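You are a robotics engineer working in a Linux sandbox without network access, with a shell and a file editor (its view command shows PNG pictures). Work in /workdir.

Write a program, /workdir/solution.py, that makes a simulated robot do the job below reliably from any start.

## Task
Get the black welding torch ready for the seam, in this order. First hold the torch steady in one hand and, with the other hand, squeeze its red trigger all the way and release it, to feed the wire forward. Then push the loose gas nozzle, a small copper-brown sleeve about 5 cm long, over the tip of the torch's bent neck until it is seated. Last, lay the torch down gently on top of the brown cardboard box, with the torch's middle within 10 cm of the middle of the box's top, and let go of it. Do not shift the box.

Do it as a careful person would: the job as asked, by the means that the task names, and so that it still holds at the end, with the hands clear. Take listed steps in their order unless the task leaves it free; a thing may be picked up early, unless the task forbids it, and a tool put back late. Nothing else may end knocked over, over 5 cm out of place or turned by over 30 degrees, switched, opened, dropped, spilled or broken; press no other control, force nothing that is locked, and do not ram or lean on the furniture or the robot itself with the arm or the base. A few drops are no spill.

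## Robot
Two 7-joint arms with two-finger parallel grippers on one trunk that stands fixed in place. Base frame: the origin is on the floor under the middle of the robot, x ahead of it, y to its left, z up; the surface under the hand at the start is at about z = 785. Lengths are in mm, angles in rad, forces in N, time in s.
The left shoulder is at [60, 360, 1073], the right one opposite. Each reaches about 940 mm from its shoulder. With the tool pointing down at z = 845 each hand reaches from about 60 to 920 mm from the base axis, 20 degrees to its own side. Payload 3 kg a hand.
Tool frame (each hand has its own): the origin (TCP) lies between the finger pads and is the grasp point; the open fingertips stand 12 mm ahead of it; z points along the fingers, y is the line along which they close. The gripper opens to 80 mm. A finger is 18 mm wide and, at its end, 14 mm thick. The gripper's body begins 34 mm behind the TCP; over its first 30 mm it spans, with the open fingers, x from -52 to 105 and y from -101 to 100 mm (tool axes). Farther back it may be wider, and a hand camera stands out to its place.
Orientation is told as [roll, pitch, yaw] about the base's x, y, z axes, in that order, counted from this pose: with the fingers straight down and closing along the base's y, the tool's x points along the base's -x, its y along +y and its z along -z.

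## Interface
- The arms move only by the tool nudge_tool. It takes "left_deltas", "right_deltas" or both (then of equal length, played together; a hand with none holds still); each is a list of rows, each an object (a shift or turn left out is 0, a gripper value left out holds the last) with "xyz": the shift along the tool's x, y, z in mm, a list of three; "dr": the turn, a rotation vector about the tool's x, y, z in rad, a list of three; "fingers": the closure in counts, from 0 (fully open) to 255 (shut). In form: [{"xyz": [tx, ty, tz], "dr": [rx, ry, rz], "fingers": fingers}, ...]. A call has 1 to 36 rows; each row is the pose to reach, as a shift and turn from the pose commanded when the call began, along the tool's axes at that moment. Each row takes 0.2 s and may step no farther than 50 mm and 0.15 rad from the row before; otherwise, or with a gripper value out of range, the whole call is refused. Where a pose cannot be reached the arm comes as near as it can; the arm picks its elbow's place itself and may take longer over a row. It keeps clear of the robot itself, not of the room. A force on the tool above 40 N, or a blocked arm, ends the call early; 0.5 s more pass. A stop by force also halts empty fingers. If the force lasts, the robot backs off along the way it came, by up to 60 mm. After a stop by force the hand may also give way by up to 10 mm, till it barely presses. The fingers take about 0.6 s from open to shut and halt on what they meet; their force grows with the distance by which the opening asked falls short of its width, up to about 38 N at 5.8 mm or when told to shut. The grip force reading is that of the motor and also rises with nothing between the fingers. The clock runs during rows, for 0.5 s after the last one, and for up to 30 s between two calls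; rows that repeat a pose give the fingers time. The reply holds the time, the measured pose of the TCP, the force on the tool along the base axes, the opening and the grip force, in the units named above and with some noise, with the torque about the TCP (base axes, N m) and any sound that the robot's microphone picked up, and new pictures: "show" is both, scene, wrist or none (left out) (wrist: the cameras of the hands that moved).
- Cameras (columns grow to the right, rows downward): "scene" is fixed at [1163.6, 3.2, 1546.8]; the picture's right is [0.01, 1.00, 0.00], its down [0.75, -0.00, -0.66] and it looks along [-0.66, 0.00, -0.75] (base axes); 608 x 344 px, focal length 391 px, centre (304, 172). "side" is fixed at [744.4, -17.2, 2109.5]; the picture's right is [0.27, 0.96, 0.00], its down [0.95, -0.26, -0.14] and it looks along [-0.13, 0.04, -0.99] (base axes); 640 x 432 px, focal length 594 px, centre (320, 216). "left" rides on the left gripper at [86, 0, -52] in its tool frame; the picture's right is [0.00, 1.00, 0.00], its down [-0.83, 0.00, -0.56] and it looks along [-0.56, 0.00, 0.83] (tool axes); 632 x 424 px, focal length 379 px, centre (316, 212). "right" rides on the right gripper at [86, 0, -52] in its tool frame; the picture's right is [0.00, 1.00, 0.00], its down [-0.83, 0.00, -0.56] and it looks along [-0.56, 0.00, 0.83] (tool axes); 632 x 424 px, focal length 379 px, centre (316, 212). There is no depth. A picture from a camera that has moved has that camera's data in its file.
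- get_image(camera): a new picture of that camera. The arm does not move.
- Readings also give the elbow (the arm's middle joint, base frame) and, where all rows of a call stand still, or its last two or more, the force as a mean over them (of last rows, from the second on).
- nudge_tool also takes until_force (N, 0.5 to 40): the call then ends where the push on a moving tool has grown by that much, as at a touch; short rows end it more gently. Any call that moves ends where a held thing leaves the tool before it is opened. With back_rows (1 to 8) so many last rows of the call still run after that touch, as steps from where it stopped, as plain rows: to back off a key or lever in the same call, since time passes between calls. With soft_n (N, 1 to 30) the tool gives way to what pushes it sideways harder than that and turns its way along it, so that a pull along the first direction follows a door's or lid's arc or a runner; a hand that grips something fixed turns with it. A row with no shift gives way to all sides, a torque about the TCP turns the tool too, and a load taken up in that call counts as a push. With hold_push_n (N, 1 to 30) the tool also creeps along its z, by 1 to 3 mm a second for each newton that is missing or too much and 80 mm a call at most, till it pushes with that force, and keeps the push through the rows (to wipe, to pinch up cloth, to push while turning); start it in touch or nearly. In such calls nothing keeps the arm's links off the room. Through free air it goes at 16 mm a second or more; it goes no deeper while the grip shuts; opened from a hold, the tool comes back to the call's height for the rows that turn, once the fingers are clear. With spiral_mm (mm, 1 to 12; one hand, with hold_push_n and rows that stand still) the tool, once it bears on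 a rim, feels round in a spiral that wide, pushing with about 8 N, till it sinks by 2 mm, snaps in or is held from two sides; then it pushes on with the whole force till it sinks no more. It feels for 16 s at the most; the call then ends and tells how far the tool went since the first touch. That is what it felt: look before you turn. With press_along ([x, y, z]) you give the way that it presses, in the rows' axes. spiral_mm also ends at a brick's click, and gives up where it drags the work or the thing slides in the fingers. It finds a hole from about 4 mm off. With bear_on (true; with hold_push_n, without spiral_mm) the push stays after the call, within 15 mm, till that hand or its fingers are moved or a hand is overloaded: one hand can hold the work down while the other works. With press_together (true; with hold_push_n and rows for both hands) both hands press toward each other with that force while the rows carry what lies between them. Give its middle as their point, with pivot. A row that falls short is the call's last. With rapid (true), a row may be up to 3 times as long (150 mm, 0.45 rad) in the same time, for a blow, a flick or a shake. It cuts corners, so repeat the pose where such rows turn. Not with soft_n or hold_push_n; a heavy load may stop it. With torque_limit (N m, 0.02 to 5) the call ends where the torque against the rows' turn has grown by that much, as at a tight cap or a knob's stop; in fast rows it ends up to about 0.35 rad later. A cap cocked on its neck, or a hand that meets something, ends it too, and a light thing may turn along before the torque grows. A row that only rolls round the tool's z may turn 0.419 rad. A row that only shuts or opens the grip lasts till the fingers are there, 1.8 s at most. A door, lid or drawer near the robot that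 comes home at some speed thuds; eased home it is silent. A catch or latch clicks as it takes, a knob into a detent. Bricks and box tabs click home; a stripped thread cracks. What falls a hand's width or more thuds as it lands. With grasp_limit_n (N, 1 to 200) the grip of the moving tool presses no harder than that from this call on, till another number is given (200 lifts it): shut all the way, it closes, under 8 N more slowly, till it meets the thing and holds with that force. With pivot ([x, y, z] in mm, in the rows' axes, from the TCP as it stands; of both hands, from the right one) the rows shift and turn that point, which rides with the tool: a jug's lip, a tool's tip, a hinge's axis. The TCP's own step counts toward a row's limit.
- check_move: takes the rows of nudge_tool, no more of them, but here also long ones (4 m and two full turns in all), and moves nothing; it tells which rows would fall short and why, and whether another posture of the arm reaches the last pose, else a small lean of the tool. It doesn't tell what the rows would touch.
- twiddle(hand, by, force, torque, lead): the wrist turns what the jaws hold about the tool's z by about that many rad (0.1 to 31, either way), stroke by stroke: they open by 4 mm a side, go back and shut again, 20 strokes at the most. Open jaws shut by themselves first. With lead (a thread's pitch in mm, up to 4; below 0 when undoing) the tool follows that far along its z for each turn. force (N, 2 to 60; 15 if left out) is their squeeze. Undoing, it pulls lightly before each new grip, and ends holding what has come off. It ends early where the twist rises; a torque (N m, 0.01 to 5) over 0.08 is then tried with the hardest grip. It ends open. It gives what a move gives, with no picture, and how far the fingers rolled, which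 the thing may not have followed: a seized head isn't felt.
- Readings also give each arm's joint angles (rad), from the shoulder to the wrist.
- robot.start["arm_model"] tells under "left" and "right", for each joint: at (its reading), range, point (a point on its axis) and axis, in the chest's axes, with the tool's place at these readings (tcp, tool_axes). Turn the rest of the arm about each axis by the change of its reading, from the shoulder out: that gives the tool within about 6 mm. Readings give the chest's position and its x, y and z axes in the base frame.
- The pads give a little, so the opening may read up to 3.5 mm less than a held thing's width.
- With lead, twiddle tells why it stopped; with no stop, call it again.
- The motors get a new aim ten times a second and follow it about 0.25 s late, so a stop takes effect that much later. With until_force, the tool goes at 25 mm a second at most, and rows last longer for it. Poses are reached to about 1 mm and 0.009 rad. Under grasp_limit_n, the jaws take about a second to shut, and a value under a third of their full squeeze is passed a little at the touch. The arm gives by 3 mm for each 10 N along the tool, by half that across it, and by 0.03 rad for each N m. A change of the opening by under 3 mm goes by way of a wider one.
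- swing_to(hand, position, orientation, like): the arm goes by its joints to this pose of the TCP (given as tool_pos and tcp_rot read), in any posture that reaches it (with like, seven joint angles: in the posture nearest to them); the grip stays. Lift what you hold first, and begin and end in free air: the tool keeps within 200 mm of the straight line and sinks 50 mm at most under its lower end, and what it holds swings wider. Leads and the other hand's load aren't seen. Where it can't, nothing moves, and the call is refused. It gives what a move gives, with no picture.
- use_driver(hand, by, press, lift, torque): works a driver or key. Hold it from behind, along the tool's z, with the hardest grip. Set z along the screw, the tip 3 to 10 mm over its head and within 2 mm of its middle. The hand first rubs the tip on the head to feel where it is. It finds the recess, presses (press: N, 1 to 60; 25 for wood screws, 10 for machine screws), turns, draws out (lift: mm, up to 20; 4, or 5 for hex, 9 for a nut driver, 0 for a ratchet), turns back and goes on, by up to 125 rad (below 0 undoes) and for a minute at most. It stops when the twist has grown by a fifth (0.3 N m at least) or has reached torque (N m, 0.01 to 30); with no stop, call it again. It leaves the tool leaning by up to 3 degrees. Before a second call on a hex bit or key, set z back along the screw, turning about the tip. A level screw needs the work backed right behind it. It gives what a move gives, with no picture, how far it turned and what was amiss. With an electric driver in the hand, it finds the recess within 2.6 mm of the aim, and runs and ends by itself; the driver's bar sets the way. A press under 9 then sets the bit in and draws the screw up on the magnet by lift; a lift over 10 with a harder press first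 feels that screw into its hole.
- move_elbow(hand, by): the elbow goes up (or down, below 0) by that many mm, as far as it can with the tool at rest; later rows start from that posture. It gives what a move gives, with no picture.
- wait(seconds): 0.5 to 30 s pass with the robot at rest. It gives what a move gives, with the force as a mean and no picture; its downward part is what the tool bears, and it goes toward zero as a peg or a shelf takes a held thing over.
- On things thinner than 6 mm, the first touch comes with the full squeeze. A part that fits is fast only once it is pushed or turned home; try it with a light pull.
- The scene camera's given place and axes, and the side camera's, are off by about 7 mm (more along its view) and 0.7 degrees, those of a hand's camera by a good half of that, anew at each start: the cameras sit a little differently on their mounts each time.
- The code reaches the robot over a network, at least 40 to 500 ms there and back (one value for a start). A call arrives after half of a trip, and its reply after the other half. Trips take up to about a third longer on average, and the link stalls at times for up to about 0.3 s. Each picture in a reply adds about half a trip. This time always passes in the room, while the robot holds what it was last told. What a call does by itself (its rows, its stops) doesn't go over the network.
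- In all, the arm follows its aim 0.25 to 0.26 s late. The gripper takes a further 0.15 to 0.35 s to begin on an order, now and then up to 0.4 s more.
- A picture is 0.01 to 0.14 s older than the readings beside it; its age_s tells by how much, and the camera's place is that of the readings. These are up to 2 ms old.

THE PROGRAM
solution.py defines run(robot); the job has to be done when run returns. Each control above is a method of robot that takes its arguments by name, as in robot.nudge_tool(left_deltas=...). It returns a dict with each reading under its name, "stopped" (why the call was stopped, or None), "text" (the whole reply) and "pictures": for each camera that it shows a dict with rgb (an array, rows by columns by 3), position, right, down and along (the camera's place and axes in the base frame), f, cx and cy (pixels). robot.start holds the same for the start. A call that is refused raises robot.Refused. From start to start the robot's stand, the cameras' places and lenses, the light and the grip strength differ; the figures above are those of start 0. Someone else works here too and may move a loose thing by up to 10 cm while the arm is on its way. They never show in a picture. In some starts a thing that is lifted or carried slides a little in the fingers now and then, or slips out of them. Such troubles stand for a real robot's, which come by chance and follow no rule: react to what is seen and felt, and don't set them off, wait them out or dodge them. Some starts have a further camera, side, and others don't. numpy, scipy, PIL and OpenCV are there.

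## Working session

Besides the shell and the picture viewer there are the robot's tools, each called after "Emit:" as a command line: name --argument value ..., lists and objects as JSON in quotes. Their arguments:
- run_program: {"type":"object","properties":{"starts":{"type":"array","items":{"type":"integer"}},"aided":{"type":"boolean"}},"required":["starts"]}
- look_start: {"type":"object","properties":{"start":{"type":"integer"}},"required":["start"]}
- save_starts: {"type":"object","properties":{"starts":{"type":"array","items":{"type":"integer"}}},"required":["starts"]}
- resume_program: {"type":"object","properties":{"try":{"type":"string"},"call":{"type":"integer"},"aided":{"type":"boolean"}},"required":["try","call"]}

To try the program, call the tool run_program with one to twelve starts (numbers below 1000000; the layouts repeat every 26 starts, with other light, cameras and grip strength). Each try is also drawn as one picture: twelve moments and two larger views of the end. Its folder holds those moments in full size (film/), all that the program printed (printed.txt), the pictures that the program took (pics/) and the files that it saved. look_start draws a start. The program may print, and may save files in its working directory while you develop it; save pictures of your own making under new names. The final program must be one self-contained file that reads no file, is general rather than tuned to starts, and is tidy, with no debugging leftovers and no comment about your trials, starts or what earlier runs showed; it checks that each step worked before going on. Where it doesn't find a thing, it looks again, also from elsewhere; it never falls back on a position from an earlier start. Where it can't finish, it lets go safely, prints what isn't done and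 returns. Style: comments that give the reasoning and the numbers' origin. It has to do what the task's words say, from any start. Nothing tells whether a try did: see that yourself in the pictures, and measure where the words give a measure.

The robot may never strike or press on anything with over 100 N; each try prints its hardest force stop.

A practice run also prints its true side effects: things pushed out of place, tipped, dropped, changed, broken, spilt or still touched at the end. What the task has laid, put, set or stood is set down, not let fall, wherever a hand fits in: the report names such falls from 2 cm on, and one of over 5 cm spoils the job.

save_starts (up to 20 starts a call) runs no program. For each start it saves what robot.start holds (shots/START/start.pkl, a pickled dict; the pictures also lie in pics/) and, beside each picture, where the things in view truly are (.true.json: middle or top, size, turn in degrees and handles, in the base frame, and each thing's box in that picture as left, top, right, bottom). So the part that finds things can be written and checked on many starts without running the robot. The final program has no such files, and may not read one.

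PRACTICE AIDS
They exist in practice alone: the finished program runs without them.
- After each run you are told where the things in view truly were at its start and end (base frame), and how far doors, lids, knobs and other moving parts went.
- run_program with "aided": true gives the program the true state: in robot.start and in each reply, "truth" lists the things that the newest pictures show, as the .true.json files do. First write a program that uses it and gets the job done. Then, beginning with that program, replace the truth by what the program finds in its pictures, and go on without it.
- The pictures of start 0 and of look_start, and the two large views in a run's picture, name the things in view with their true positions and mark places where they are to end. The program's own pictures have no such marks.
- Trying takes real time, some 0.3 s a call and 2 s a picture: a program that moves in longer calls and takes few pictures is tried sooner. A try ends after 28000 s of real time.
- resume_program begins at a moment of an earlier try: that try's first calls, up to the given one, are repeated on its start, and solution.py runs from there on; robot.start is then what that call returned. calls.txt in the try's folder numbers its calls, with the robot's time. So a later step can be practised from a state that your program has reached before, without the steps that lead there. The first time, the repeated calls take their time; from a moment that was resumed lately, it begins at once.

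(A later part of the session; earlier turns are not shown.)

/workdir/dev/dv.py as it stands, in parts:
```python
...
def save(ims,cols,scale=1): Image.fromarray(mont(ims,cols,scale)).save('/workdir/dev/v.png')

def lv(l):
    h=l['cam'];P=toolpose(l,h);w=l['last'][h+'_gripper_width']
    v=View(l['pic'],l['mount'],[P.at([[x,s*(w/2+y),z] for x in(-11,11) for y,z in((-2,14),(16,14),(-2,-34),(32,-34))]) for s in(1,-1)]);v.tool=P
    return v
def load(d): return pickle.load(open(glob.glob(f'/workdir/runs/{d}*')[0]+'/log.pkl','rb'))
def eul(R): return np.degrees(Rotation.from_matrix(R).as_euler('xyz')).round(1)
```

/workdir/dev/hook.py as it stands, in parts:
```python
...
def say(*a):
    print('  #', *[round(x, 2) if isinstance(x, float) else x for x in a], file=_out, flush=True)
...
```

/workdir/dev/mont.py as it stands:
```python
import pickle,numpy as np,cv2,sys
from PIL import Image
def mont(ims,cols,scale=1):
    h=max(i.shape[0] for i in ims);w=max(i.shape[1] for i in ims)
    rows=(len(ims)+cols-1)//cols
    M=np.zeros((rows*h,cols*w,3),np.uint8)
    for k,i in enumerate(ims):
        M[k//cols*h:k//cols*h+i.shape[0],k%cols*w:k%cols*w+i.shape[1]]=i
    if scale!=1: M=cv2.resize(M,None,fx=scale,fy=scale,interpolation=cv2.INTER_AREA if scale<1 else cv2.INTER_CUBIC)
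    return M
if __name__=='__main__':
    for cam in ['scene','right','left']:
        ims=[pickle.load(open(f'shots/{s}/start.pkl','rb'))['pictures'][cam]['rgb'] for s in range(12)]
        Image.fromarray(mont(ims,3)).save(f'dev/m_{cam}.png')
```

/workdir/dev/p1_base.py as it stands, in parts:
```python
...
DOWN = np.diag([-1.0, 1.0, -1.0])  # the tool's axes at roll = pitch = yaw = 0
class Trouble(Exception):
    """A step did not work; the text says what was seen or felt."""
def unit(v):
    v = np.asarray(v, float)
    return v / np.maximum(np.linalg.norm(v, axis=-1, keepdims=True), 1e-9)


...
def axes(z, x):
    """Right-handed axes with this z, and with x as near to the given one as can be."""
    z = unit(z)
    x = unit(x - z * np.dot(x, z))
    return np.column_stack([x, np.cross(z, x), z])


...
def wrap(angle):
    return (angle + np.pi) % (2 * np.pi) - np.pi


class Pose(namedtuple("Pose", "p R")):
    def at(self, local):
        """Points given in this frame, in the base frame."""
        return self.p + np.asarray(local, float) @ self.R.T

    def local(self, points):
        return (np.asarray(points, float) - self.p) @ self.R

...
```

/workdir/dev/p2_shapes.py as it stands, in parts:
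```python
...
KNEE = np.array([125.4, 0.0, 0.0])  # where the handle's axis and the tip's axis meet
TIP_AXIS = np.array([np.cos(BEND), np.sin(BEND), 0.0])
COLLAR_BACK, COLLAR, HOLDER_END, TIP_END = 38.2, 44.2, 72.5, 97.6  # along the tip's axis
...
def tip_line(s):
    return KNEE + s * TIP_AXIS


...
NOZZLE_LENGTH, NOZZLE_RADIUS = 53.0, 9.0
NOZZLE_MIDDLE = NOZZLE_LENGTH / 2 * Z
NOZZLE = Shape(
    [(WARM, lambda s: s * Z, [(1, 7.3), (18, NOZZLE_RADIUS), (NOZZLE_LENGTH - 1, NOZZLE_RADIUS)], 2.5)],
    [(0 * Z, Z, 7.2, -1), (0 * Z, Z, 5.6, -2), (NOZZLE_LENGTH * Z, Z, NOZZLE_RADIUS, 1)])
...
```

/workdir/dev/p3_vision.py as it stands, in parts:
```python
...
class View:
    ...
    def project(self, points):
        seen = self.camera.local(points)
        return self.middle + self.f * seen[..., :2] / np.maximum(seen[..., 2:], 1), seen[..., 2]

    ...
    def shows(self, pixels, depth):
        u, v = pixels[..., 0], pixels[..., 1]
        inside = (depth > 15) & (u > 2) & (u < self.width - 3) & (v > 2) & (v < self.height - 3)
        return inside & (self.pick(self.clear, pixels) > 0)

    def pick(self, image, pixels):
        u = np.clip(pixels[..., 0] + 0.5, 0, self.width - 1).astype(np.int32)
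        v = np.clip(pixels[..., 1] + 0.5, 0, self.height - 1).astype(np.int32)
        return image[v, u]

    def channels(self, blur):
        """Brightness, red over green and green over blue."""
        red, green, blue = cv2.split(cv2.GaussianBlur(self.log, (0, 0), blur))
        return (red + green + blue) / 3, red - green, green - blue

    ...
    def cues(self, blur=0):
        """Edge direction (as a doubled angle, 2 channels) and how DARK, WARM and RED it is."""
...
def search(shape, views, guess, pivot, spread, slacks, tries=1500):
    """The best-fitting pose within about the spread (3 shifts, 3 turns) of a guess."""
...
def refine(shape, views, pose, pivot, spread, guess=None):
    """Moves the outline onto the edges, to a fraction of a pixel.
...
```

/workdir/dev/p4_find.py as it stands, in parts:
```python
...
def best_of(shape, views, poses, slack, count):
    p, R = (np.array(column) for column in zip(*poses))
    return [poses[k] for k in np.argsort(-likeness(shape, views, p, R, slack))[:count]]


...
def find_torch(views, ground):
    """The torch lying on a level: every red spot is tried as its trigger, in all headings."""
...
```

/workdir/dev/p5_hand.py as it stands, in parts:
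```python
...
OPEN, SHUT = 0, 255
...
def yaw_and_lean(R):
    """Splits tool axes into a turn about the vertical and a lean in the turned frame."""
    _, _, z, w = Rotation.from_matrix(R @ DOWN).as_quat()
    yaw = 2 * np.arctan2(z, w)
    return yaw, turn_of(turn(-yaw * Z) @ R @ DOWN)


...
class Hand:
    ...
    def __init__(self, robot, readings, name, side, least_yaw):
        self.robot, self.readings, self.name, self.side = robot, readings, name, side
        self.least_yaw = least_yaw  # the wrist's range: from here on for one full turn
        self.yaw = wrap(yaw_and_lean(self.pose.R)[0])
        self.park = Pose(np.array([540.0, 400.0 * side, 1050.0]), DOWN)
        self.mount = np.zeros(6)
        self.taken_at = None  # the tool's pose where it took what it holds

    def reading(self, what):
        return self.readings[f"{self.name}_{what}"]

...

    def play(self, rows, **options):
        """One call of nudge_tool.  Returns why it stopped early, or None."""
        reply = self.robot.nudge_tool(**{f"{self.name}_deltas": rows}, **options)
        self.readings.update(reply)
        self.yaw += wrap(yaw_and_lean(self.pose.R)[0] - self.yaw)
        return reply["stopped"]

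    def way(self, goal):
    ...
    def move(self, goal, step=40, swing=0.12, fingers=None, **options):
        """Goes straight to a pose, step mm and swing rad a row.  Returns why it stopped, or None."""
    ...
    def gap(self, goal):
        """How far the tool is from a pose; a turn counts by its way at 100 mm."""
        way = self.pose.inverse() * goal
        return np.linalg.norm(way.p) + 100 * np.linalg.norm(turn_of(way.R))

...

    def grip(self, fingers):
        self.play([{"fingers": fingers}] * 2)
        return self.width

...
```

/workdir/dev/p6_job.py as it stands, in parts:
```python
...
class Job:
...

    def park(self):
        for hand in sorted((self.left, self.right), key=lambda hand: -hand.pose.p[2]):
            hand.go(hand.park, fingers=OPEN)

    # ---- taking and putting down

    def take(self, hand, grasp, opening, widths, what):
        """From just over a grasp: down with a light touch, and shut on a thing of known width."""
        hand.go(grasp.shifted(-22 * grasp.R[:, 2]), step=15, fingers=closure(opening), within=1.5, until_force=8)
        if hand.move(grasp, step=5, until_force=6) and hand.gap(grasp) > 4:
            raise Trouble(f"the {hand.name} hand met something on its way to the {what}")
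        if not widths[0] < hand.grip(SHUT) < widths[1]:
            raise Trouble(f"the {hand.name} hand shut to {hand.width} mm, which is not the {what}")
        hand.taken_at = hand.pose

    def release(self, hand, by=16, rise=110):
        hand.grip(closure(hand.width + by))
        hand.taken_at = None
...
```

```bash
cd /workdir; cat > dev/t.py <<'E'
exec(open('/workdir/dev/dv.py').read())
L=load(sys.argv[1])
for l in L:
    r=l['last']
    print('%-40s'%l['tag'][:40],l['cam'][0],'R',np.round(r['right_joint angles'],2),np.round(r['right_elbow']),'L',np.round(r['left_joint angles'],2))
E
python3 dev/t.py 022_start202 | head -60
```

```text
4 survey                                 l R [ 0.   -0.18 -0.08  2.33 -0.02  0.99 -0.07] [  84. -366. 1399.] L [0.18 0.52 0.09 1.24 0.1  1.92 0.27]
6 survey                                 l R [ 0.   -0.18 -0.08  2.33 -0.02  0.99 -0.07] [  84. -366. 1399.] L [ 0.06  0.12  0.22  2.38  0.11  0.38 -1.09]
8 survey                                 l R [ 0.   -0.18 -0.08  2.33 -0.02  0.99 -0.07] [  84. -366. 1399.] L [ 0.4   0.1  -0.02  2.34 -0.41  0.57  1.99]
10 survey                                l R [ 0.   -0.18 -0.08  2.33 -0.02  0.99 -0.07] [  85. -366. 1400.] L [ 0.66  0.69  0.26  1.12 -0.48  2.11  0.05]
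13 survey                                r R [0.25 0.46 0.16 1.33 0.14 1.86 0.41] [ 267. -297. 1319.] L [ 0.03 -0.17 -0.1   2.32 -0.03  0.99 -0.06]
15 survey                                r R [ 0.19  0.09  0.25  2.41 -0.01  0.36 -0.82] [ 164. -319. 1378.] L [ 0.03 -0.17 -0.1   2.32 -0.03  0.99 -0.06]
17 survey                                r R [ 1.26  0.13 -0.7   2.33 -0.28  0.6   2.06] [ 141. -277. 1381.] L [ 0.03 -0.17 -0.1   2.32 -0.03  0.99 -0.06]
19 survey                                r R [ 1.15 -0.1  -0.69  2.21 -0.13  0.92  0.38] [ 120. -356. 1398.] L [ 0.03 -0.17 -0.1   2.32 -0.03  0.99 -0.06]
21 two_views<seek                        r R [ 0.92  0.5  -0.69  1.44  0.31  1.34 -0.51] [ 226. -228. 1318.] L [ 0.03 -0.17 -0.1   2.32 -0.03  0.99 -0.06]
23 two_views<seek                        r R [ 1.53  0.46 -0.92  1.82  0.18  0.88  0.86] [ 132. -178. 1332.] L [ 0.03 -0.17 -0.1   2.32 -0.03  0.99 -0.06]
25 two_views<seek                        r R [ 1.2   0.31 -0.72  1.83  0.12  1.36 -0.33] [ 169. -232. 1354.] L [ 0.03 -0.17 -0.1   2.32 -0.03  0.99 -0.06]
27 two_views<seek                        r R [ 1.42 -0.02 -0.75  2.26 -0.02  0.9   0.91] [ 124. -314. 1390.] L [ 0.03 -0.17 -0.1   2.32 -0.03  0.99 -0.06]
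29 take_torch<lay_out                    r R [ 0.84  0.3  -0.4   2.24  0.38  0.44 -2.14] [ 196. -253. 1354.] L [ 0.03 -0.17 -0.1   2.32 -0.03  0.99 -0.06]
38 measure_held_torch<lay_torch          l R [ 1.21  0.54 -0.7   2.21  0.47  0.36 -1.22] [ 188. -173. 1311.] L [ 0.5  -0.27 -0.03  2.67  0.37  0.39 -0.69]
40 measure_held_torch<lay_torch          l R [ 1.21  0.54 -0.7   2.21  0.47  0.36 -1.22] [ 188. -173. 1311.] L [ 0.53  0.05 -0.3   2.21  0.55  0.86 -1.68]
48 two_views<seek                        r R [ 1.25  0.52 -0.86  1.63  0.28  1.46 -0.44] [ 186. -184. 1321.] L [ 0.22 -0.18 -0.29  2.32 -0.06  0.99 -0.03]
50 two_views<seek                        r R [ 1.75  0.24 -1.14  2.11  0.27  0.94  0.7 ] [ 114. -240. 1374.] L [ 0.22 -0.18 -0.29  2.32 -0.06  0.99 -0.03]
52 take_torch<feed_wire                  r R [ 1.01  0.3  -0.69  2.26  0.67  0.65 -1.59] [ 185. -259. 1359.] L [ 0.22 -0.18 -0.29  2.32 -0.06  0.99 -0.03]
58 measure_held_torch<feed_wire          l R [ 0.93  0.42 -0.57  2.2   0.83  0.62 -1.69] [ 211. -233. 1334.] L [ 0.66 -0.3  -0.19  2.66  0.23  0.42 -0.58]
60 measure_held_torch<feed_wire          l R [ 0.93  0.42 -0.57  2.2   0.83  0.62 -1.69] [ 211. -233. 1334.] L [ 0.74  0.04 -0.52  2.2   0.53  0.88 -1.66]
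69 measure_held_torch<lay_torch          l R [ 0.82  0.39 -0.49  2.23  1.15  0.63 -2.  ] [ 217. -249. 1342.] L [-0.4  -0.44  0.89  2.61  0.9   0.62 -1.06]
71 measure_held_torch<lay_torch          l R [ 0.82  0.39 -0.49  2.23  1.16  0.63 -2.  ] [ 217. -249. 1342.] L [-0.52  0.04  0.75  2.2   0.48  0.86 -1.62]
80 two_views<seek                        r R [ 1.04  0.55 -0.86  1.45  0.4   1.35 -0.56] [ 221. -210. 1313.] L [-0.91 -0.25  0.79  2.32  0.21  1.01 -0.26]
82 two_views<seek                        r R [ 1.69  0.59 -1.13  1.81  0.4   0.91  0.73] [ 110. -148. 1316.] L [-0.91 -0.25  0.79  2.32  0.21  1.01 -0.26]
84 two_views<seek                        r R [ 1.24  0.52 -0.86  1.63  0.28  1.46 -0.44] [ 184. -190. 1322.] L [-0.91 -0.25  0.79  2.32  0.21  1.01 -0.25]
86 two_views<seek                        r R [ 1.76  0.22 -1.14  2.13  0.25  0.93  0.7 ] [ 113. -245. 1375.] L [-0.91 -0.25  0.79  2.32  0.21  1.01 -0.25]
89 two_views<seek                        l R [ 1.28 -0.6  -1.23  2.28 -0.62  1.16  0.39] [  92. -529. 1349.] L [-0.56  0.45  0.93  1.93 -0.46  1.27 -0.05]
91 two_views<seek                        l R [ 1.28 -0.6  -1.23  2.28 -0.62  1.16  0.39] [  92. -529. 1349.] L [-0.59  0.11  0.91  2.33 -0.13  0.75  0.79]
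94 take_nozzle<fit_nozzle                l R [ 1.28 -0.6  -1.23  2.28 -0.62  1.16  0.39] [  87. -530. 1351.] L [-0.33  0.33  0.64  2.34 -1.37  0.56  1.99]
100 fit_nozzle                           l R [ 1.28 -0.6  -1.23  2.28 -0.62  1.16  0.39] [  87. -530. 1351.] L [ 0.05  0.44  0.2   2.23 -1.44  0.43  2.07]
106 take_torch<fit_nozzle                r R [ 2.86 -1.04 -1.89  1.77 -1.34  1.21 -0.03] [ 353. -366. 1212.] L [-1.25  1.4   1.33  2.61  0.53 -0.56  1.13]
113 measure_tip<fit_nozzle               l R [ 2.78 -1.35 -1.84  1.75 -1.64  1.19  0.  ] [ 379. -398. 1120.] L [-1.25  1.4   1.33  2.62  0.53 -0.56  1.13]
131 two_views<seek                       r R [ 2.65 -1.13 -1.52  1.37 -1.14  1.74  0.2 ] [ 350. -423. 1211.] L [-0.09 -0.18  0.01  2.33  0.    0.99 -0.09]
133 two_views<seek                       r R [ 2.79 -0.98 -1.65  1.73 -1.26  1.42  1.62] [ 336. -377. 1246.] L [-0.1  -0.18  0.01  2.33  0.    0.99 -0.09]
135 two_views<seek                       r R [ 2.68 -1.14 -1.55  1.57 -1.03  1.87  0.37] [ 354. -411. 1208.] L [-0.09 -0.18  0.01  2.33  0.    0.99 -0.09]
137 two_views<seek                       r R [ 2.46 -1.04 -1.5   2.04 -1.06  1.4   1.57] [ 324. -466. 1242.] L [-0.1  -0.18  0.01  2.33  0.    0.99 -0.09]
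140 two_views<seek                       l R [ 1.58 -1.29 -1.23  2.22 -1.14  1.66  0.73] [ 138. -656. 1188.] L [ 0.11  0.3   0.18  1.94 -0.16  1.2  -0.26]
142 two_views<seek                       l R [ 1.58 -1.29 -1.23  2.22 -1.14  1.66  0.73] [ 141. -654. 1187.] L [ 0.17  0.07  0.15  2.34 -0.02  0.74  0.71]
145 take_nozzle<fit_nozzle               l R [ 1.58 -1.29 -1.23  2.22 -1.14  1.66  0.73] [ 141. -654. 1187.] L [ 0.3   0.26 -0.01  2.36 -1.2   0.39  1.92]
151 fit_nozzle                           l R [ 1.58 -1.29 -1.23  2.22 -1.14  1.66  0.73] [ 141. -654. 1187.] L [ 0.3   0.44 -0.07  2.24 -1.35  0.34  2.05]
157 take_torch<fit_nozzle                r R [ 2.79 -1.3  -1.69  1.78 -1.57  1.44 -0.01] [ 380. -388. 1146.] L [-0.83  0.49  0.96  2.42  2.22  0.43  0.08]
165 measure_tip<fit_nozzle               l R [ 2.76 -1.41 -1.79  1.75 -1.7   1.25 -0.02] [ 378. -401. 1109.] L [-0.84  0.49  0.96  2.42  2.22  0.44  0.08]
167 measure_tip<fit_nozzle               l R [ 2.76 -1.41 -1.79  1.75 -1.7   1.25 -0.02] [ 382. -405. 1105.] L [-0.76  0.37  1.02  2.57  2.54  0.52 -0.08]
169 measure_tip<fit_nozzle               l R [ 2.76 -1.41 -1.79  1.75 -1.7   1.25 -0.02] [ 384. -401. 1106.] L [-0.75  0.48  0.92  2.5   2.43  0.52 -0.1 ]
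178 fit_nozzle                           l R [ 2.76 -1.41 -1.79  1.75 -1.7   1.25 -0.02] [ 381. -402. 1105.] L [-0.63  0.6   0.87  2.35  2.45  0.46 -0.14]
185 fit_nozzle                           l R [ 2.76 -1.4  -1.79  1.75 -1.7   1.25 -0.01] [ 382. -405. 1104.] L [-0.57  0.63  0.85  2.28  2.47  0.43 -0.15]
190 fit_nozzle                           l R [ 2.75 -1.4  -1.79  1.74 -1.7   1.26 -0.01] [ 384. -407. 1110.] L [-0.55  0.64  0.84  2.26  2.48  0.43 -0.15]
195 fit_nozzle                           l R [ 2.76 -1.4  -1.79  1.75 -1.7   1.26 -0.01] [ 383. -400. 1105.] L [-0.52  0.65  0.83  2.24  2.5   0.41 -0.16]
200 fit_nozzle                           l R [ 2.76 -1.4  -1.8   1.75 -1.7   1.26 -0.01] [ 383. -400. 1105.] L [-0.52  0.66  0.83  2.23  2.49  0.41 -0.15]
209 fit_nozzle                           l R [ 2.75 -1.4  -1.8   1.74 -1.7   1.26 -0.01] [ 382. -405. 1107.] L [-0.5   0.67  0.82  2.21  2.5   0.4  -0.16]
212 fit_nozzle                           l R [ 2.76 -1.4  -1.8   1.75 -1.7   1.26 -0.01] [ 383. -408. 1109.] L [-0.5   0.66  0.82  2.22  2.5   0.42 -0.16]
214 fit_nozzle                           l R [ 2.76 -1.4  -1.79  1.75 -1.7   1.25 -0.01] [ 383. -402. 1107.] L [-0.49  0.66  0.82  2.21  2.5   0.42 -0.16]
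216 fit_nozzle                           l R [ 2.76 -1.41 -1.79  1.75 -1.7   1.25 -0.01] [ 382. -401. 1104.] L [-0.66  0.55  0.91  2.37  2.43  0.46 -0.1 ]
224 two_views<seek                       r R [ 2.66 -1.16 -1.5   1.36 -1.17  1.75  0.2 ] [ 351. -422. 1204.] L [-1.98  0.45  1.97  2.3  -0.47  1.08  0.27]
226 two_views<seek                       r R [ 2.78 -1.04 -1.59  1.74 -1.33  1.49  1.64] [ 345. -377. 1229.] L [-1.99  0.44  1.98  2.3  -0.45  1.07  0.26]
228 two_views<seek                       r R [ 2.69 -1.19 -1.51  1.56 -1.08  1.9   0.39] [ 356. -415. 1196.] L [-1.99  0.44  1.98  2.3  -0.45  1.07  0.26]
230 two_views<seek                       r R [ 2.47 -1.11 -1.47  2.02 -1.11  1.46  1.58] [ 331. -468. 1217.] L [-1.99  0.44  1.98  2.3  -0.46  1.07  0.26]
232 take_torch<lay_on_carton             r R [ 2.34 -1.27 -1.61  2.13 -1.56  1.39 -0.09] [ 329. -522. 1163.] L [-1.99  0.44  1.98  2.3  -0.46  1.07  0.26]
250 two_views<seek                       r R [ 2.65 -1.18 -1.47  1.38 -1.2   1.77  0.21] [ 354. -426. 1198.] L [-1.99  0.45  1.99  2.3  -0.46  1.08  0.26]
252 two_views<seek                       r R [ 2.78 -1.07 -1.58  1.73 -1.34  1.5   1.64] [ 348. -380. 1225.] L [-1.99  0.45  1.99  2.3  -0.46  1.08  0.26]
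```

```bash
cd /workdir; cp dev/p6_job.py dev/old_p6_022.txt; python3 - <<'E'
import re
p='/workdir/dev/p5_hand.py'; s=open(p).read()
s=s.replace('''        self.park = Pose(np.array([540.0, 400.0 * side, 1050.0]), DOWN)
''','''        self.posture = list(self.reading("joint angles"))
''')
s=s.replace('''    def play(self, rows, **options):
        """One call of nudge_tool.  Returns why it stopped early, or None."""
        reply = self.robot.nudge_tool(**{f"{self.name}_deltas": rows}, **options)
        self.readings.update(reply)
''','''    def play(self, rows, **options):
        """One call of nudge_tool.  Returns why it stopped early, or None."""
        reply = self.robot.nudge_tool(**{f"{self.name}_deltas": rows}, **options)
        self.readings.update(reply)
        self.heard += reply["text"].partition("heard:")[2].partition("\\n")[0]
''')
s=s.replace('''        self.taken_at = None  # the tool's pose where it took what it holds
''','''        self.taken_at = None  # the tool's pose where it took what it holds
        self.heard = ""       # the sounds during this hand's calls
''')
s=s.replace('''    def grip(self, fingers):''','''    def park(self):
        """Goes aside, high over the table, and takes up the first posture again.

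        On long ways the arm lets its elbow drift down and outward, till a joint is at its end.
        """
        place = np.array([540.0, 400.0 * self.side, 1050.0])
        if self.gap(Pose(place, DOWN)) > 15 or self.width < 70:
            self.move(Pose(place, DOWN), fingers=OPEN)
        if self.pose.p[2] < place[2] - 60:
            raise Trouble(f"the {self.name} hand does not get clear of the table")
        if np.abs(np.subtract(self.reading("joint angles"), self.posture)).max() > 0.6:
            self.readings.update(self.robot.swing_to(hand=self.name, position=place.tolist(),
                                                     orientation=[0, 0, 0], like=self.posture))
            self.yaw = wrap(yaw_and_lean(self.pose.R)[0])
            say('swung', self.name, self.reading('joint angles'), self.pose.p)

    def grip(self, fingers):''')
open(p,'w').write(s)

p='/workdir/dev/p4_find.py'; s=open(p).read()
s=s.rstrip('\n')+'''


def nozzle_on(torch, s):
    """The nozzle on the tip's axis, with its mouth at s."""
    return Pose(torch.at(tip_line(s + NOZZLE_LENGTH)), axes(-torch.R @ TIP_AXIS, Z))


def mouth_at(torch, nozzle):
    """Where along the tip's axis the nozzle's mouth is."""
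    return (torch.local(nozzle.at(NOZZLE_LENGTH * Z)) - KNEE) @ TIP_AXIS


def find_nozzle_on_tip(views, torch):
    """Seated, stuck part of the way, or hanging loosely from the tip's thin end."""
    guesses = [nozzle_on(torch, s) for s in np.arange(COLLAR - 2, TIP_END - 4, 2)]
    fits = []
    for guess in best_of(NOZZLE, views, guesses, 2, 2):
        pose = search(NOZZLE, views, guess, NOZZLE_MIDDLE, [3, 2, 3, 0.04, 0.08, 0.001], (2, 1), 300)
        fits.append(refine(NOZZLE, views, pose, NOZZLE_MIDDLE, [3, 2, 3, 0.04, 0.08, 0.001], guess))
    return max(fits, key=lambda fit: fit[1])


'''
open(p,'w').write(s)
E
cat > dev/t.py <<'E'
exec(open('/workdir/dev/dv.py').read())
for run in sys.argv[1:]:
  L=load(run)
  for k in range(len(L)-1):
    a,b=L[k],L[k+1]
    if a['cam']=='right' and b['cam']=='right' and 'two_views' in a['tag'] and 'two_views' in b['tag'] and a['last']['right_tcp_rot'][2]>0.3 and a['last']['right_tool_pos'][2]<1040:
        vs=[lv(a),lv(b)]
        t,su=find_torch(vs,785.)
        n,sn=find_nozzle_on_tip(vs,t)
        print(run,a['tag'],t.p.round(),eul(t.R),'%.2f'%su,'mouth %.1f sure %.2f'%(mouth_at(t,n),sn),(t.local(n.at(53*Z))-tip_line(mouth_at(t,n))).round(1))
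E
python3 dev/t.py 022_start202 022_start0 022_start203
```

```text
022_start202 25 two_views<seek [561. -57. 805.] [  2.1   0.5 130.3] 0.64 mouth 43.3 sure 0.47 [ 2.4 -2.   4.9]
022_start202 48 two_views<seek [599. -45. 803.] [-1.1  2.1 80.6] 0.78 mouth 45.5 sure 0.61 [ 1.5 -1.3  4.3]
022_start202 84 two_views<seek [599. -46. 803.] [-0.7  2.1 81.6] 0.78 mouth 44.2 sure 0.59 [-0.1  0.1 -1.1]
022_start202 135 two_views<seek [601. -45. 803.] [-0.4  2.2 82.1] 0.79 mouth 44.2 sure 0.62 [-0.1  0.1 -1.7]
022_start202 228 two_views<seek [601. -46. 804.] [-10.2   2.1  82. ] 0.74 mouth 45.5 sure 0.67 [ 0.  -0.   0.2]
022_start202 254 two_views<seek [591. -49. 803.] [ 3.   2.4 86.8] 0.76 mouth 44.8 sure 0.68 [ 0.6 -0.5 -1.6]
022_start202 280 two_views<seek [589. -51. 803.] [ 2.6  2.3 88.3] 0.74 mouth 43.0 sure 0.84 [ 0.1 -0.1 -0.6]
022_start202 305 two_views<seek [589. -49. 803.] [-1.2  1.5 89.6] 0.75 mouth 44.3 sure 0.87 [ 1.  -0.9 -1.3]
022_start0 25 two_views<seek [560. -57. 805.] [  1.1   0.5 130.3] 0.64 mouth 43.2 sure 0.48 [ 2.3 -1.9  5.8]
022_start0 48 two_views<seek [591. -48. 803.] [-1.   1.8 82. ] 0.78 mouth 41.9 sure 0.46 [ 1.6 -1.3  4.1]
022_start0 85 two_views<seek [587. -51. 803.] [-0.5  1.9 83.7] 0.77 mouth 42.1 sure 0.44 [ 1.6 -1.4  4.1]
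022_start0 114 two_views<seek [587. -50. 803.] [-1.   1.7 83.8] 0.77 mouth 42.7 sure 0.40 [ 1.6 -1.4  3.9]
022_start0 146 two_views<seek [587. -50. 803.] [-0.9  1.8 83.7] 0.78 mouth 44.1 sure 0.34 [ 1.  -0.8  2.2]
022_start0 177 two_views<seek [587. -51. 803.] [-0.4  2.  83.6] 0.78 mouth 42.1 sure 0.40 [ 1.3 -1.1  4.2]
022_start0 273 two_views<seek [586. -51. 803.] [-11.4   1.8  83.4] 0.74 mouth 45.8 sure 0.79 [ 0.1 -0.1  0.2]
022_start0 298 two_views<seek [584. -50. 803.] [-12.1   1.7  84.4] 0.73 mouth 45.2 sure 0.72 [-0.   0.   0.8]
022_start0 323 two_views<seek [584. -52. 804.] [ 2.   2.  85.4] 0.73 mouth 43.4 sure 0.82 [ 0.1 -0.1 -0.1]
022_start0 348 two_views<seek [582. -52. 804.] [ 1.9  2.  86.9] 0.73 mouth 43.4 sure 0.75 [ 0.2 -0.2 -0. ]
022_start203 25 two_views<seek [ 610. -107.  804.] [  2.3   0.8 130.1] 0.63 mouth 43.6 sure 0.62 [ 2.5 -2.1  5.8]
022_start203 47 two_views<seek [628. -96. 804.] [-2.1  1.8 81.5] 0.79 mouth 43.4 sure 0.59 [-0.2  0.1  0.1]
022_start203 84 two_views<seek [625. -99. 803.] [-1.6  1.9 82.9] 0.79 mouth 44.7 sure 0.48 [ 0.8 -0.7  1.7]
022_start203 134 two_views<seek [626. -99. 803.] [-1.6  1.9 82.9] 0.79 mouth 44.9 sure 0.47 [ 1.2 -1.   4.1]
022_start203 167 two_views<seek [626. -99. 803.] [-1.5  1.9 82.9] 0.79 mouth 44.7 sure 0.49 [ 1.2 -1.   2.4]
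022_start203 198 two_views<seek [ 626. -100.  803.] [-1.4  1.8 82.9] 0.78 mouth 46.9 sure 0.50 [ 0.9 -0.7  2. ]
```

```bash
cd /workdir; cat > dev/t.py <<'E'
exec(open('/workdir/dev/dv.py').read())
L=load('022_start202'); ims=[]
for k in range(len(L)-1):
    a,b=L[k],L[k+1]
    if a['tag'].split()[0] in ('135','228','254'):
        vs=[lv(a),lv(b)]
        t,su=find_torch(vs,785.)
        for v in vs:
            px,_=v.project(t.at(tip_line(70))[None])
            ims.append(cv2.resize(cv2.getRectSubPix(v.picture['rgb'],(130,110),tuple(px[0].round())),None,fx=3,fy=3,interpolation=cv2.INTER_CUBIC))
save(ims,3)
E
python3 dev/t.py
```

```text
(no output)
```

View /workdir/dev/v.png

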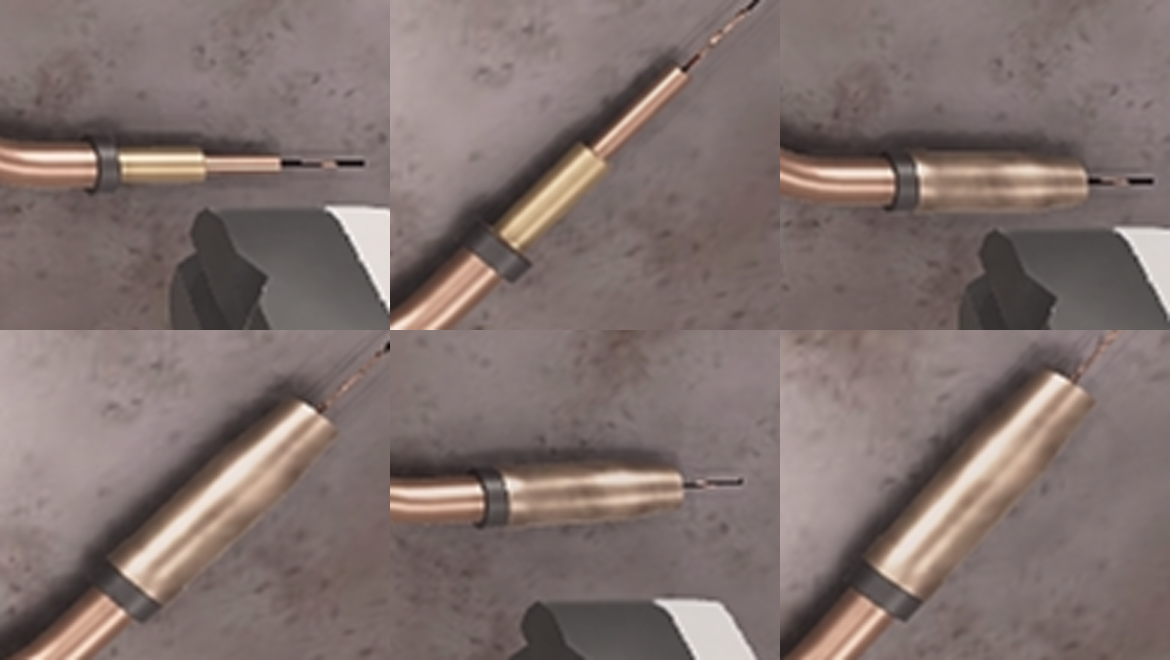

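```bash
cd /workdir; python3 - <<'E'
p='/workdir/dev/p4_find.py'; s=open(p).read()
i=s.index('def find_nozzle_on_tip')
s=s[:i]+'''def find_nozzle_on_tip(views, torch):
    """Seated, stuck part of the way, or hanging loosely from the tip's thin end.  None if the tip is bare.

    The bare tip and its shadow give edges too, but leave most of the nozzle's outline grey.
    """
    spread, fits = [3, 2, 3, 0.04, 0.08, 0.001], []
    for guess in best_of(NOZZLE, views, [nozzle_on(torch, s) for s in np.arange(COLLAR - 2, TIP_END - 4, 2)], 2, 2):
        pose = search(NOZZLE, views, guess, NOZZLE_MIDDLE, spread, (2, 1), 300)
        fits.append(refine(NOZZLE, views, pose, NOZZLE_MIDDLE, spread, guess))
    pose, on_edges = max(fits, key=lambda fit: fit[1])
    centres, filled = pose.at(np.arange(3, 23)[:, None] * Z), []  # the narrow half, over the tip's thin end
    for view in views:
        aside = 5.5 * unit(np.cross(pose.R[:, 2], centres - view.camera.p))
        for points in (centres + aside, centres - aside):
            pixels, depth = view.project(points)
            filled.append(view.pick(view.cues()[..., 3], pixels)[view.shows(pixels, depth)])
    filled = np.concatenate(filled)
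    filled = filled.mean() if len(filled) > 15 else 0.0
    say('on tip', mouth_at(torch, pose), on_edges, float(filled))
    return pose if on_edges > 0.5 and filled > 0.55 else None


'''
open(p,'w').write(s)
E
cat > dev/t.py <<'E'
exec(open('/workdir/dev/dv.py').read())
def say(*a): print('   ',*[round(x,2) if isinstance(x,float) else x for x in a],end='')
for run in sys.argv[1:]:
  L=load(run)
  for k in range(len(L)-1):
    a,b=L[k],L[k+1]
    if a['cam']=='right' and b['cam']=='right' and 'two_views' in a['tag'] and 'two_views' in b['tag'] and a['last']['right_tcp_rot'][2]>0.3 and a['last']['right_tool_pos'][2]<1040:
        vs=[lv(a),lv(b)]
        t,su=find_torch(vs,785.)
        n=find_nozzle_on_tip(vs,t)
        print('  ',run,a['tag'],t.p.round(),eul(t.R),'%.2f'%su,n is not None)
E
python3 dev/t.py 022_start202 022_start0 022_start203 017 019_start202
```

```text
    on tip 43.28 0.47 0.28   022_start202 25 two_views<seek [561. -57. 805.] [  2.1   0.5 130.3] 0.64 False
    on tip 45.51 0.61 0.38   022_start202 48 two_views<seek [599. -45. 803.] [-1.1  2.1 80.6] 0.78 False
    on tip 44.21 0.59 0.0   022_start202 84 two_views<seek [599. -46. 803.] [-0.7  2.1 81.6] 0.78 False
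    on tip 44.25 0.62 0.0   022_start202 135 two_views<seek [601. -45. 803.] [-0.4  2.2 82.1] 0.79 False
    on tip 45.46 0.67 0.0   022_start202 228 two_views<seek [601. -46. 804.] [-10.2   2.1  82. ] 0.74 False
    on tip 44.77 0.68 0.69   022_start202 254 two_views<seek [591. -49. 803.] [ 3.   2.4 86.8] 0.76 True
    on tip 43.04 0.84 0.68   022_start202 280 two_views<seek [589. -51. 803.] [ 2.6  2.3 88.3] 0.74 True
    on tip 44.26 0.87 0.7   022_start202 305 two_views<seek [589. -49. 803.] [-1.2  1.5 89.6] 0.75 True
    on tip 43.24 0.48 0.21   022_start0 25 two_views<seek [560. -57. 805.] [  1.1   0.5 130.3] 0.64 False
    on tip 41.85 0.46 0.1   022_start0 48 two_views<seek [591. -48. 803.] [-1.   1.8 82. ] 0.78 False
    on tip 42.08 0.44 0.12   022_start0 85 two_views<seek [587. -51. 803.] [-0.5  1.9 83.7] 0.77 False
    on tip 42.65 0.4 0.13   022_start0 114 two_views<seek [587. -50. 803.] [-1.   1.7 83.8] 0.77 False
    on tip 44.06 0.34 0.05   022_start0 146 two_views<seek [587. -50. 803.] [-0.9  1.8 83.7] 0.78 False
    on tip 42.12 0.4 0.06   022_start0 177 two_views<seek [587. -51. 803.] [-0.4  2.  83.6] 0.78 False
    on tip 45.76 0.79 0.27   022_start0 273 two_views<seek [586. -51. 803.] [-11.4   1.8  83.4] 0.74 False
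    on tip 45.17 0.72 0.25   022_start0 298 two_views<seek [584. -50. 803.] [-12.1   1.7  84.4] 0.73 False
    on tip 43.4 0.82 0.54   022_start0 323 two_views<seek [584. -52. 804.] [ 2.   2.  85.4] 0.73 False
    on tip 43.41 0.75 0.53   022_start0 348 two_views<seek [582. -52. 804.] [ 1.9  2.  86.9] 0.73 False
    on tip 43.58 0.62 0.16   022_start203 25 two_views<seek [ 610. -107.  804.] [  2.3   0.8 130.1] 0.63 False
    on tip 43.36 0.59 0.02   022_start203 47 two_views<seek [628. -96. 804.] [-2.1  1.8 81.5] 0.79 False
    on tip 44.72 0.48 0.13   022_start203 84 two_views<seek [625. -99. 803.] [-1.6  1.9 82.9] 0.79 False
    on tip 44.93 0.47 0.13   022_start203 134 two_views<seek [626. -99. 803.] [-1.6  1.9 82.9] 0.79 False
    on tip 44.66 0.49 0.17   022_start203 167 two_views<seek [626. -99. 803.] [-1.5  1.9 82.9] 0.79 False
    on tip 46.89 0.5 0.25   022_start203 198 two_views<seek [ 626. -100.  803.] [-1.4  1.8 82.9] 0.78 False
```

```bash
cd /workdir; cat > dev/t.py <<'E'
exec(open('/workdir/dev/dv.py').read())
ims=[]
for run,tags in (('022_start202',('135','228','254')),('022_start0',('177','273','323'))):
  L=load(run)
  for k in range(len(L)-1):
    a,b=L[k],L[k+1]
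    if a['tag'].split()[0] in tags:
        vs=[lv(a),lv(b)]
        t,su=find_torch(vs,785.)
        n=nozzle_on(t,44.5)
        c=n.at(np.arange(3,23)[:,None]*Z)
        for v in vs:
            ch=np.dstack(v.channels(1.0)); out=[]
            for off in (-13,-5.5,0,5.5,13):
                px,d=v.project(c+off*unit(np.cross(n.R[:,2],c-v.camera.p)))
                out.append('%2d:%s'%(v.shows(px,d).sum(),v.pick(ch,px).mean(0).round(2)))
            print(run[-4:],a['tag'][:3],*out)
            px,_=v.project(t.at(tip_line(70))[None])
            im=np.hstack([cv2.getRectSubPix(x,(110,90),tuple(px[0].round())) for x in (v.picture['rgb'],np.dstack([(v.cues()[...,3]*255*(.4+.6*v.clear)).astype(np.uint8)]*3))])
            ims.append(cv2.resize(im,None,fx=1.5,fy=1.5))
save(ims,4)
E
python3 dev/t.py
```

```text
t202 135 20:[-0.1  -0.01 -0.03] 20:[-0.57  0.02 -0.02]  0:[0.13 0.1  0.11]  0:[-0.24 -0.   -0.03]  0:[-0.31 -0.05 -0.01]
t202 135 20:[-0.05 -0.02 -0.02] 20:[-0.76  0.01 -0.02] 20:[0.13 0.11 0.11] 20:[-0.15 -0.02 -0.02] 20:[-0.1  -0.02 -0.02]
t202 228 20:[-0.1  -0.01 -0.04] 20:[-0.58  0.   -0.02] 20:[-0.27  0.08  0.1 ]  0:[0.12 0.05 0.1 ]  0:[-0.15  0.07  0.1 ]
t202 228 20:[-0.   -0.01 -0.03] 20:[-0.54  0.   -0.01] 20:[-0.52  0.09  0.09] 20:[ 0.44 -0.04  0.04] 20:[-0.13  0.08  0.11]
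t202 254 20:[-0.26 -0.01 -0.03] 20:[0.18 0.02 0.08] 20:[0.14 0.05 0.1 ] 20:[-0.13  0.07  0.09] 20:[-0.11 -0.02 -0.02]
t202 254 20:[-0.48 -0.   -0.02] 20:[ 0.3  -0.01  0.06] 20:[0.18 0.04 0.11] 20:[-0.18  0.06  0.09] 20:[-0.08 -0.02 -0.02]
art0 177 20:[ 0.02 -0.02 -0.03] 20:[-0.45  0.   -0.02] 20:[0.42 0.01 0.05] 20:[-0.08 -0.01 -0.02]  0:[-0.06 -0.01 -0.02]
art0 177 20:[ 0.03 -0.   -0.03] 20:[-0.67  0.01 -0.03] 20:[0.21 0.11 0.1 ] 20:[-0.07 -0.   -0.02] 20:[-0.04 -0.01 -0.02]
art0 273 20:[-0.07 -0.02 -0.02] 20:[-0.43 -0.02 -0.03] 20:[-0.22  0.05  0.08] 20:[0.25 0.02 0.07]  0:[-0.14  0.06  0.08]
art0 273 20:[ 0.02 -0.   -0.02] 20:[-0.44  0.01 -0.03] 20:[-0.34  0.07  0.08] 20:[ 0.48 -0.03  0.02] 20:[-0.2   0.09  0.1 ]
art0 323 20:[-0.31 -0.01 -0.03] 20:[0.2  0.   0.06] 20:[0.22 0.04 0.09] 20:[-0.13  0.05  0.07]  0:[-0.05 -0.02 -0.02]
art0 323 20:[-0.46  0.   -0.03] 20:[ 0.33 -0.01  0.05] 20:[0.18 0.06 0.09] 20:[-0.21  0.06  0.08] 20:[-0.03 -0.02 -0.02]
```

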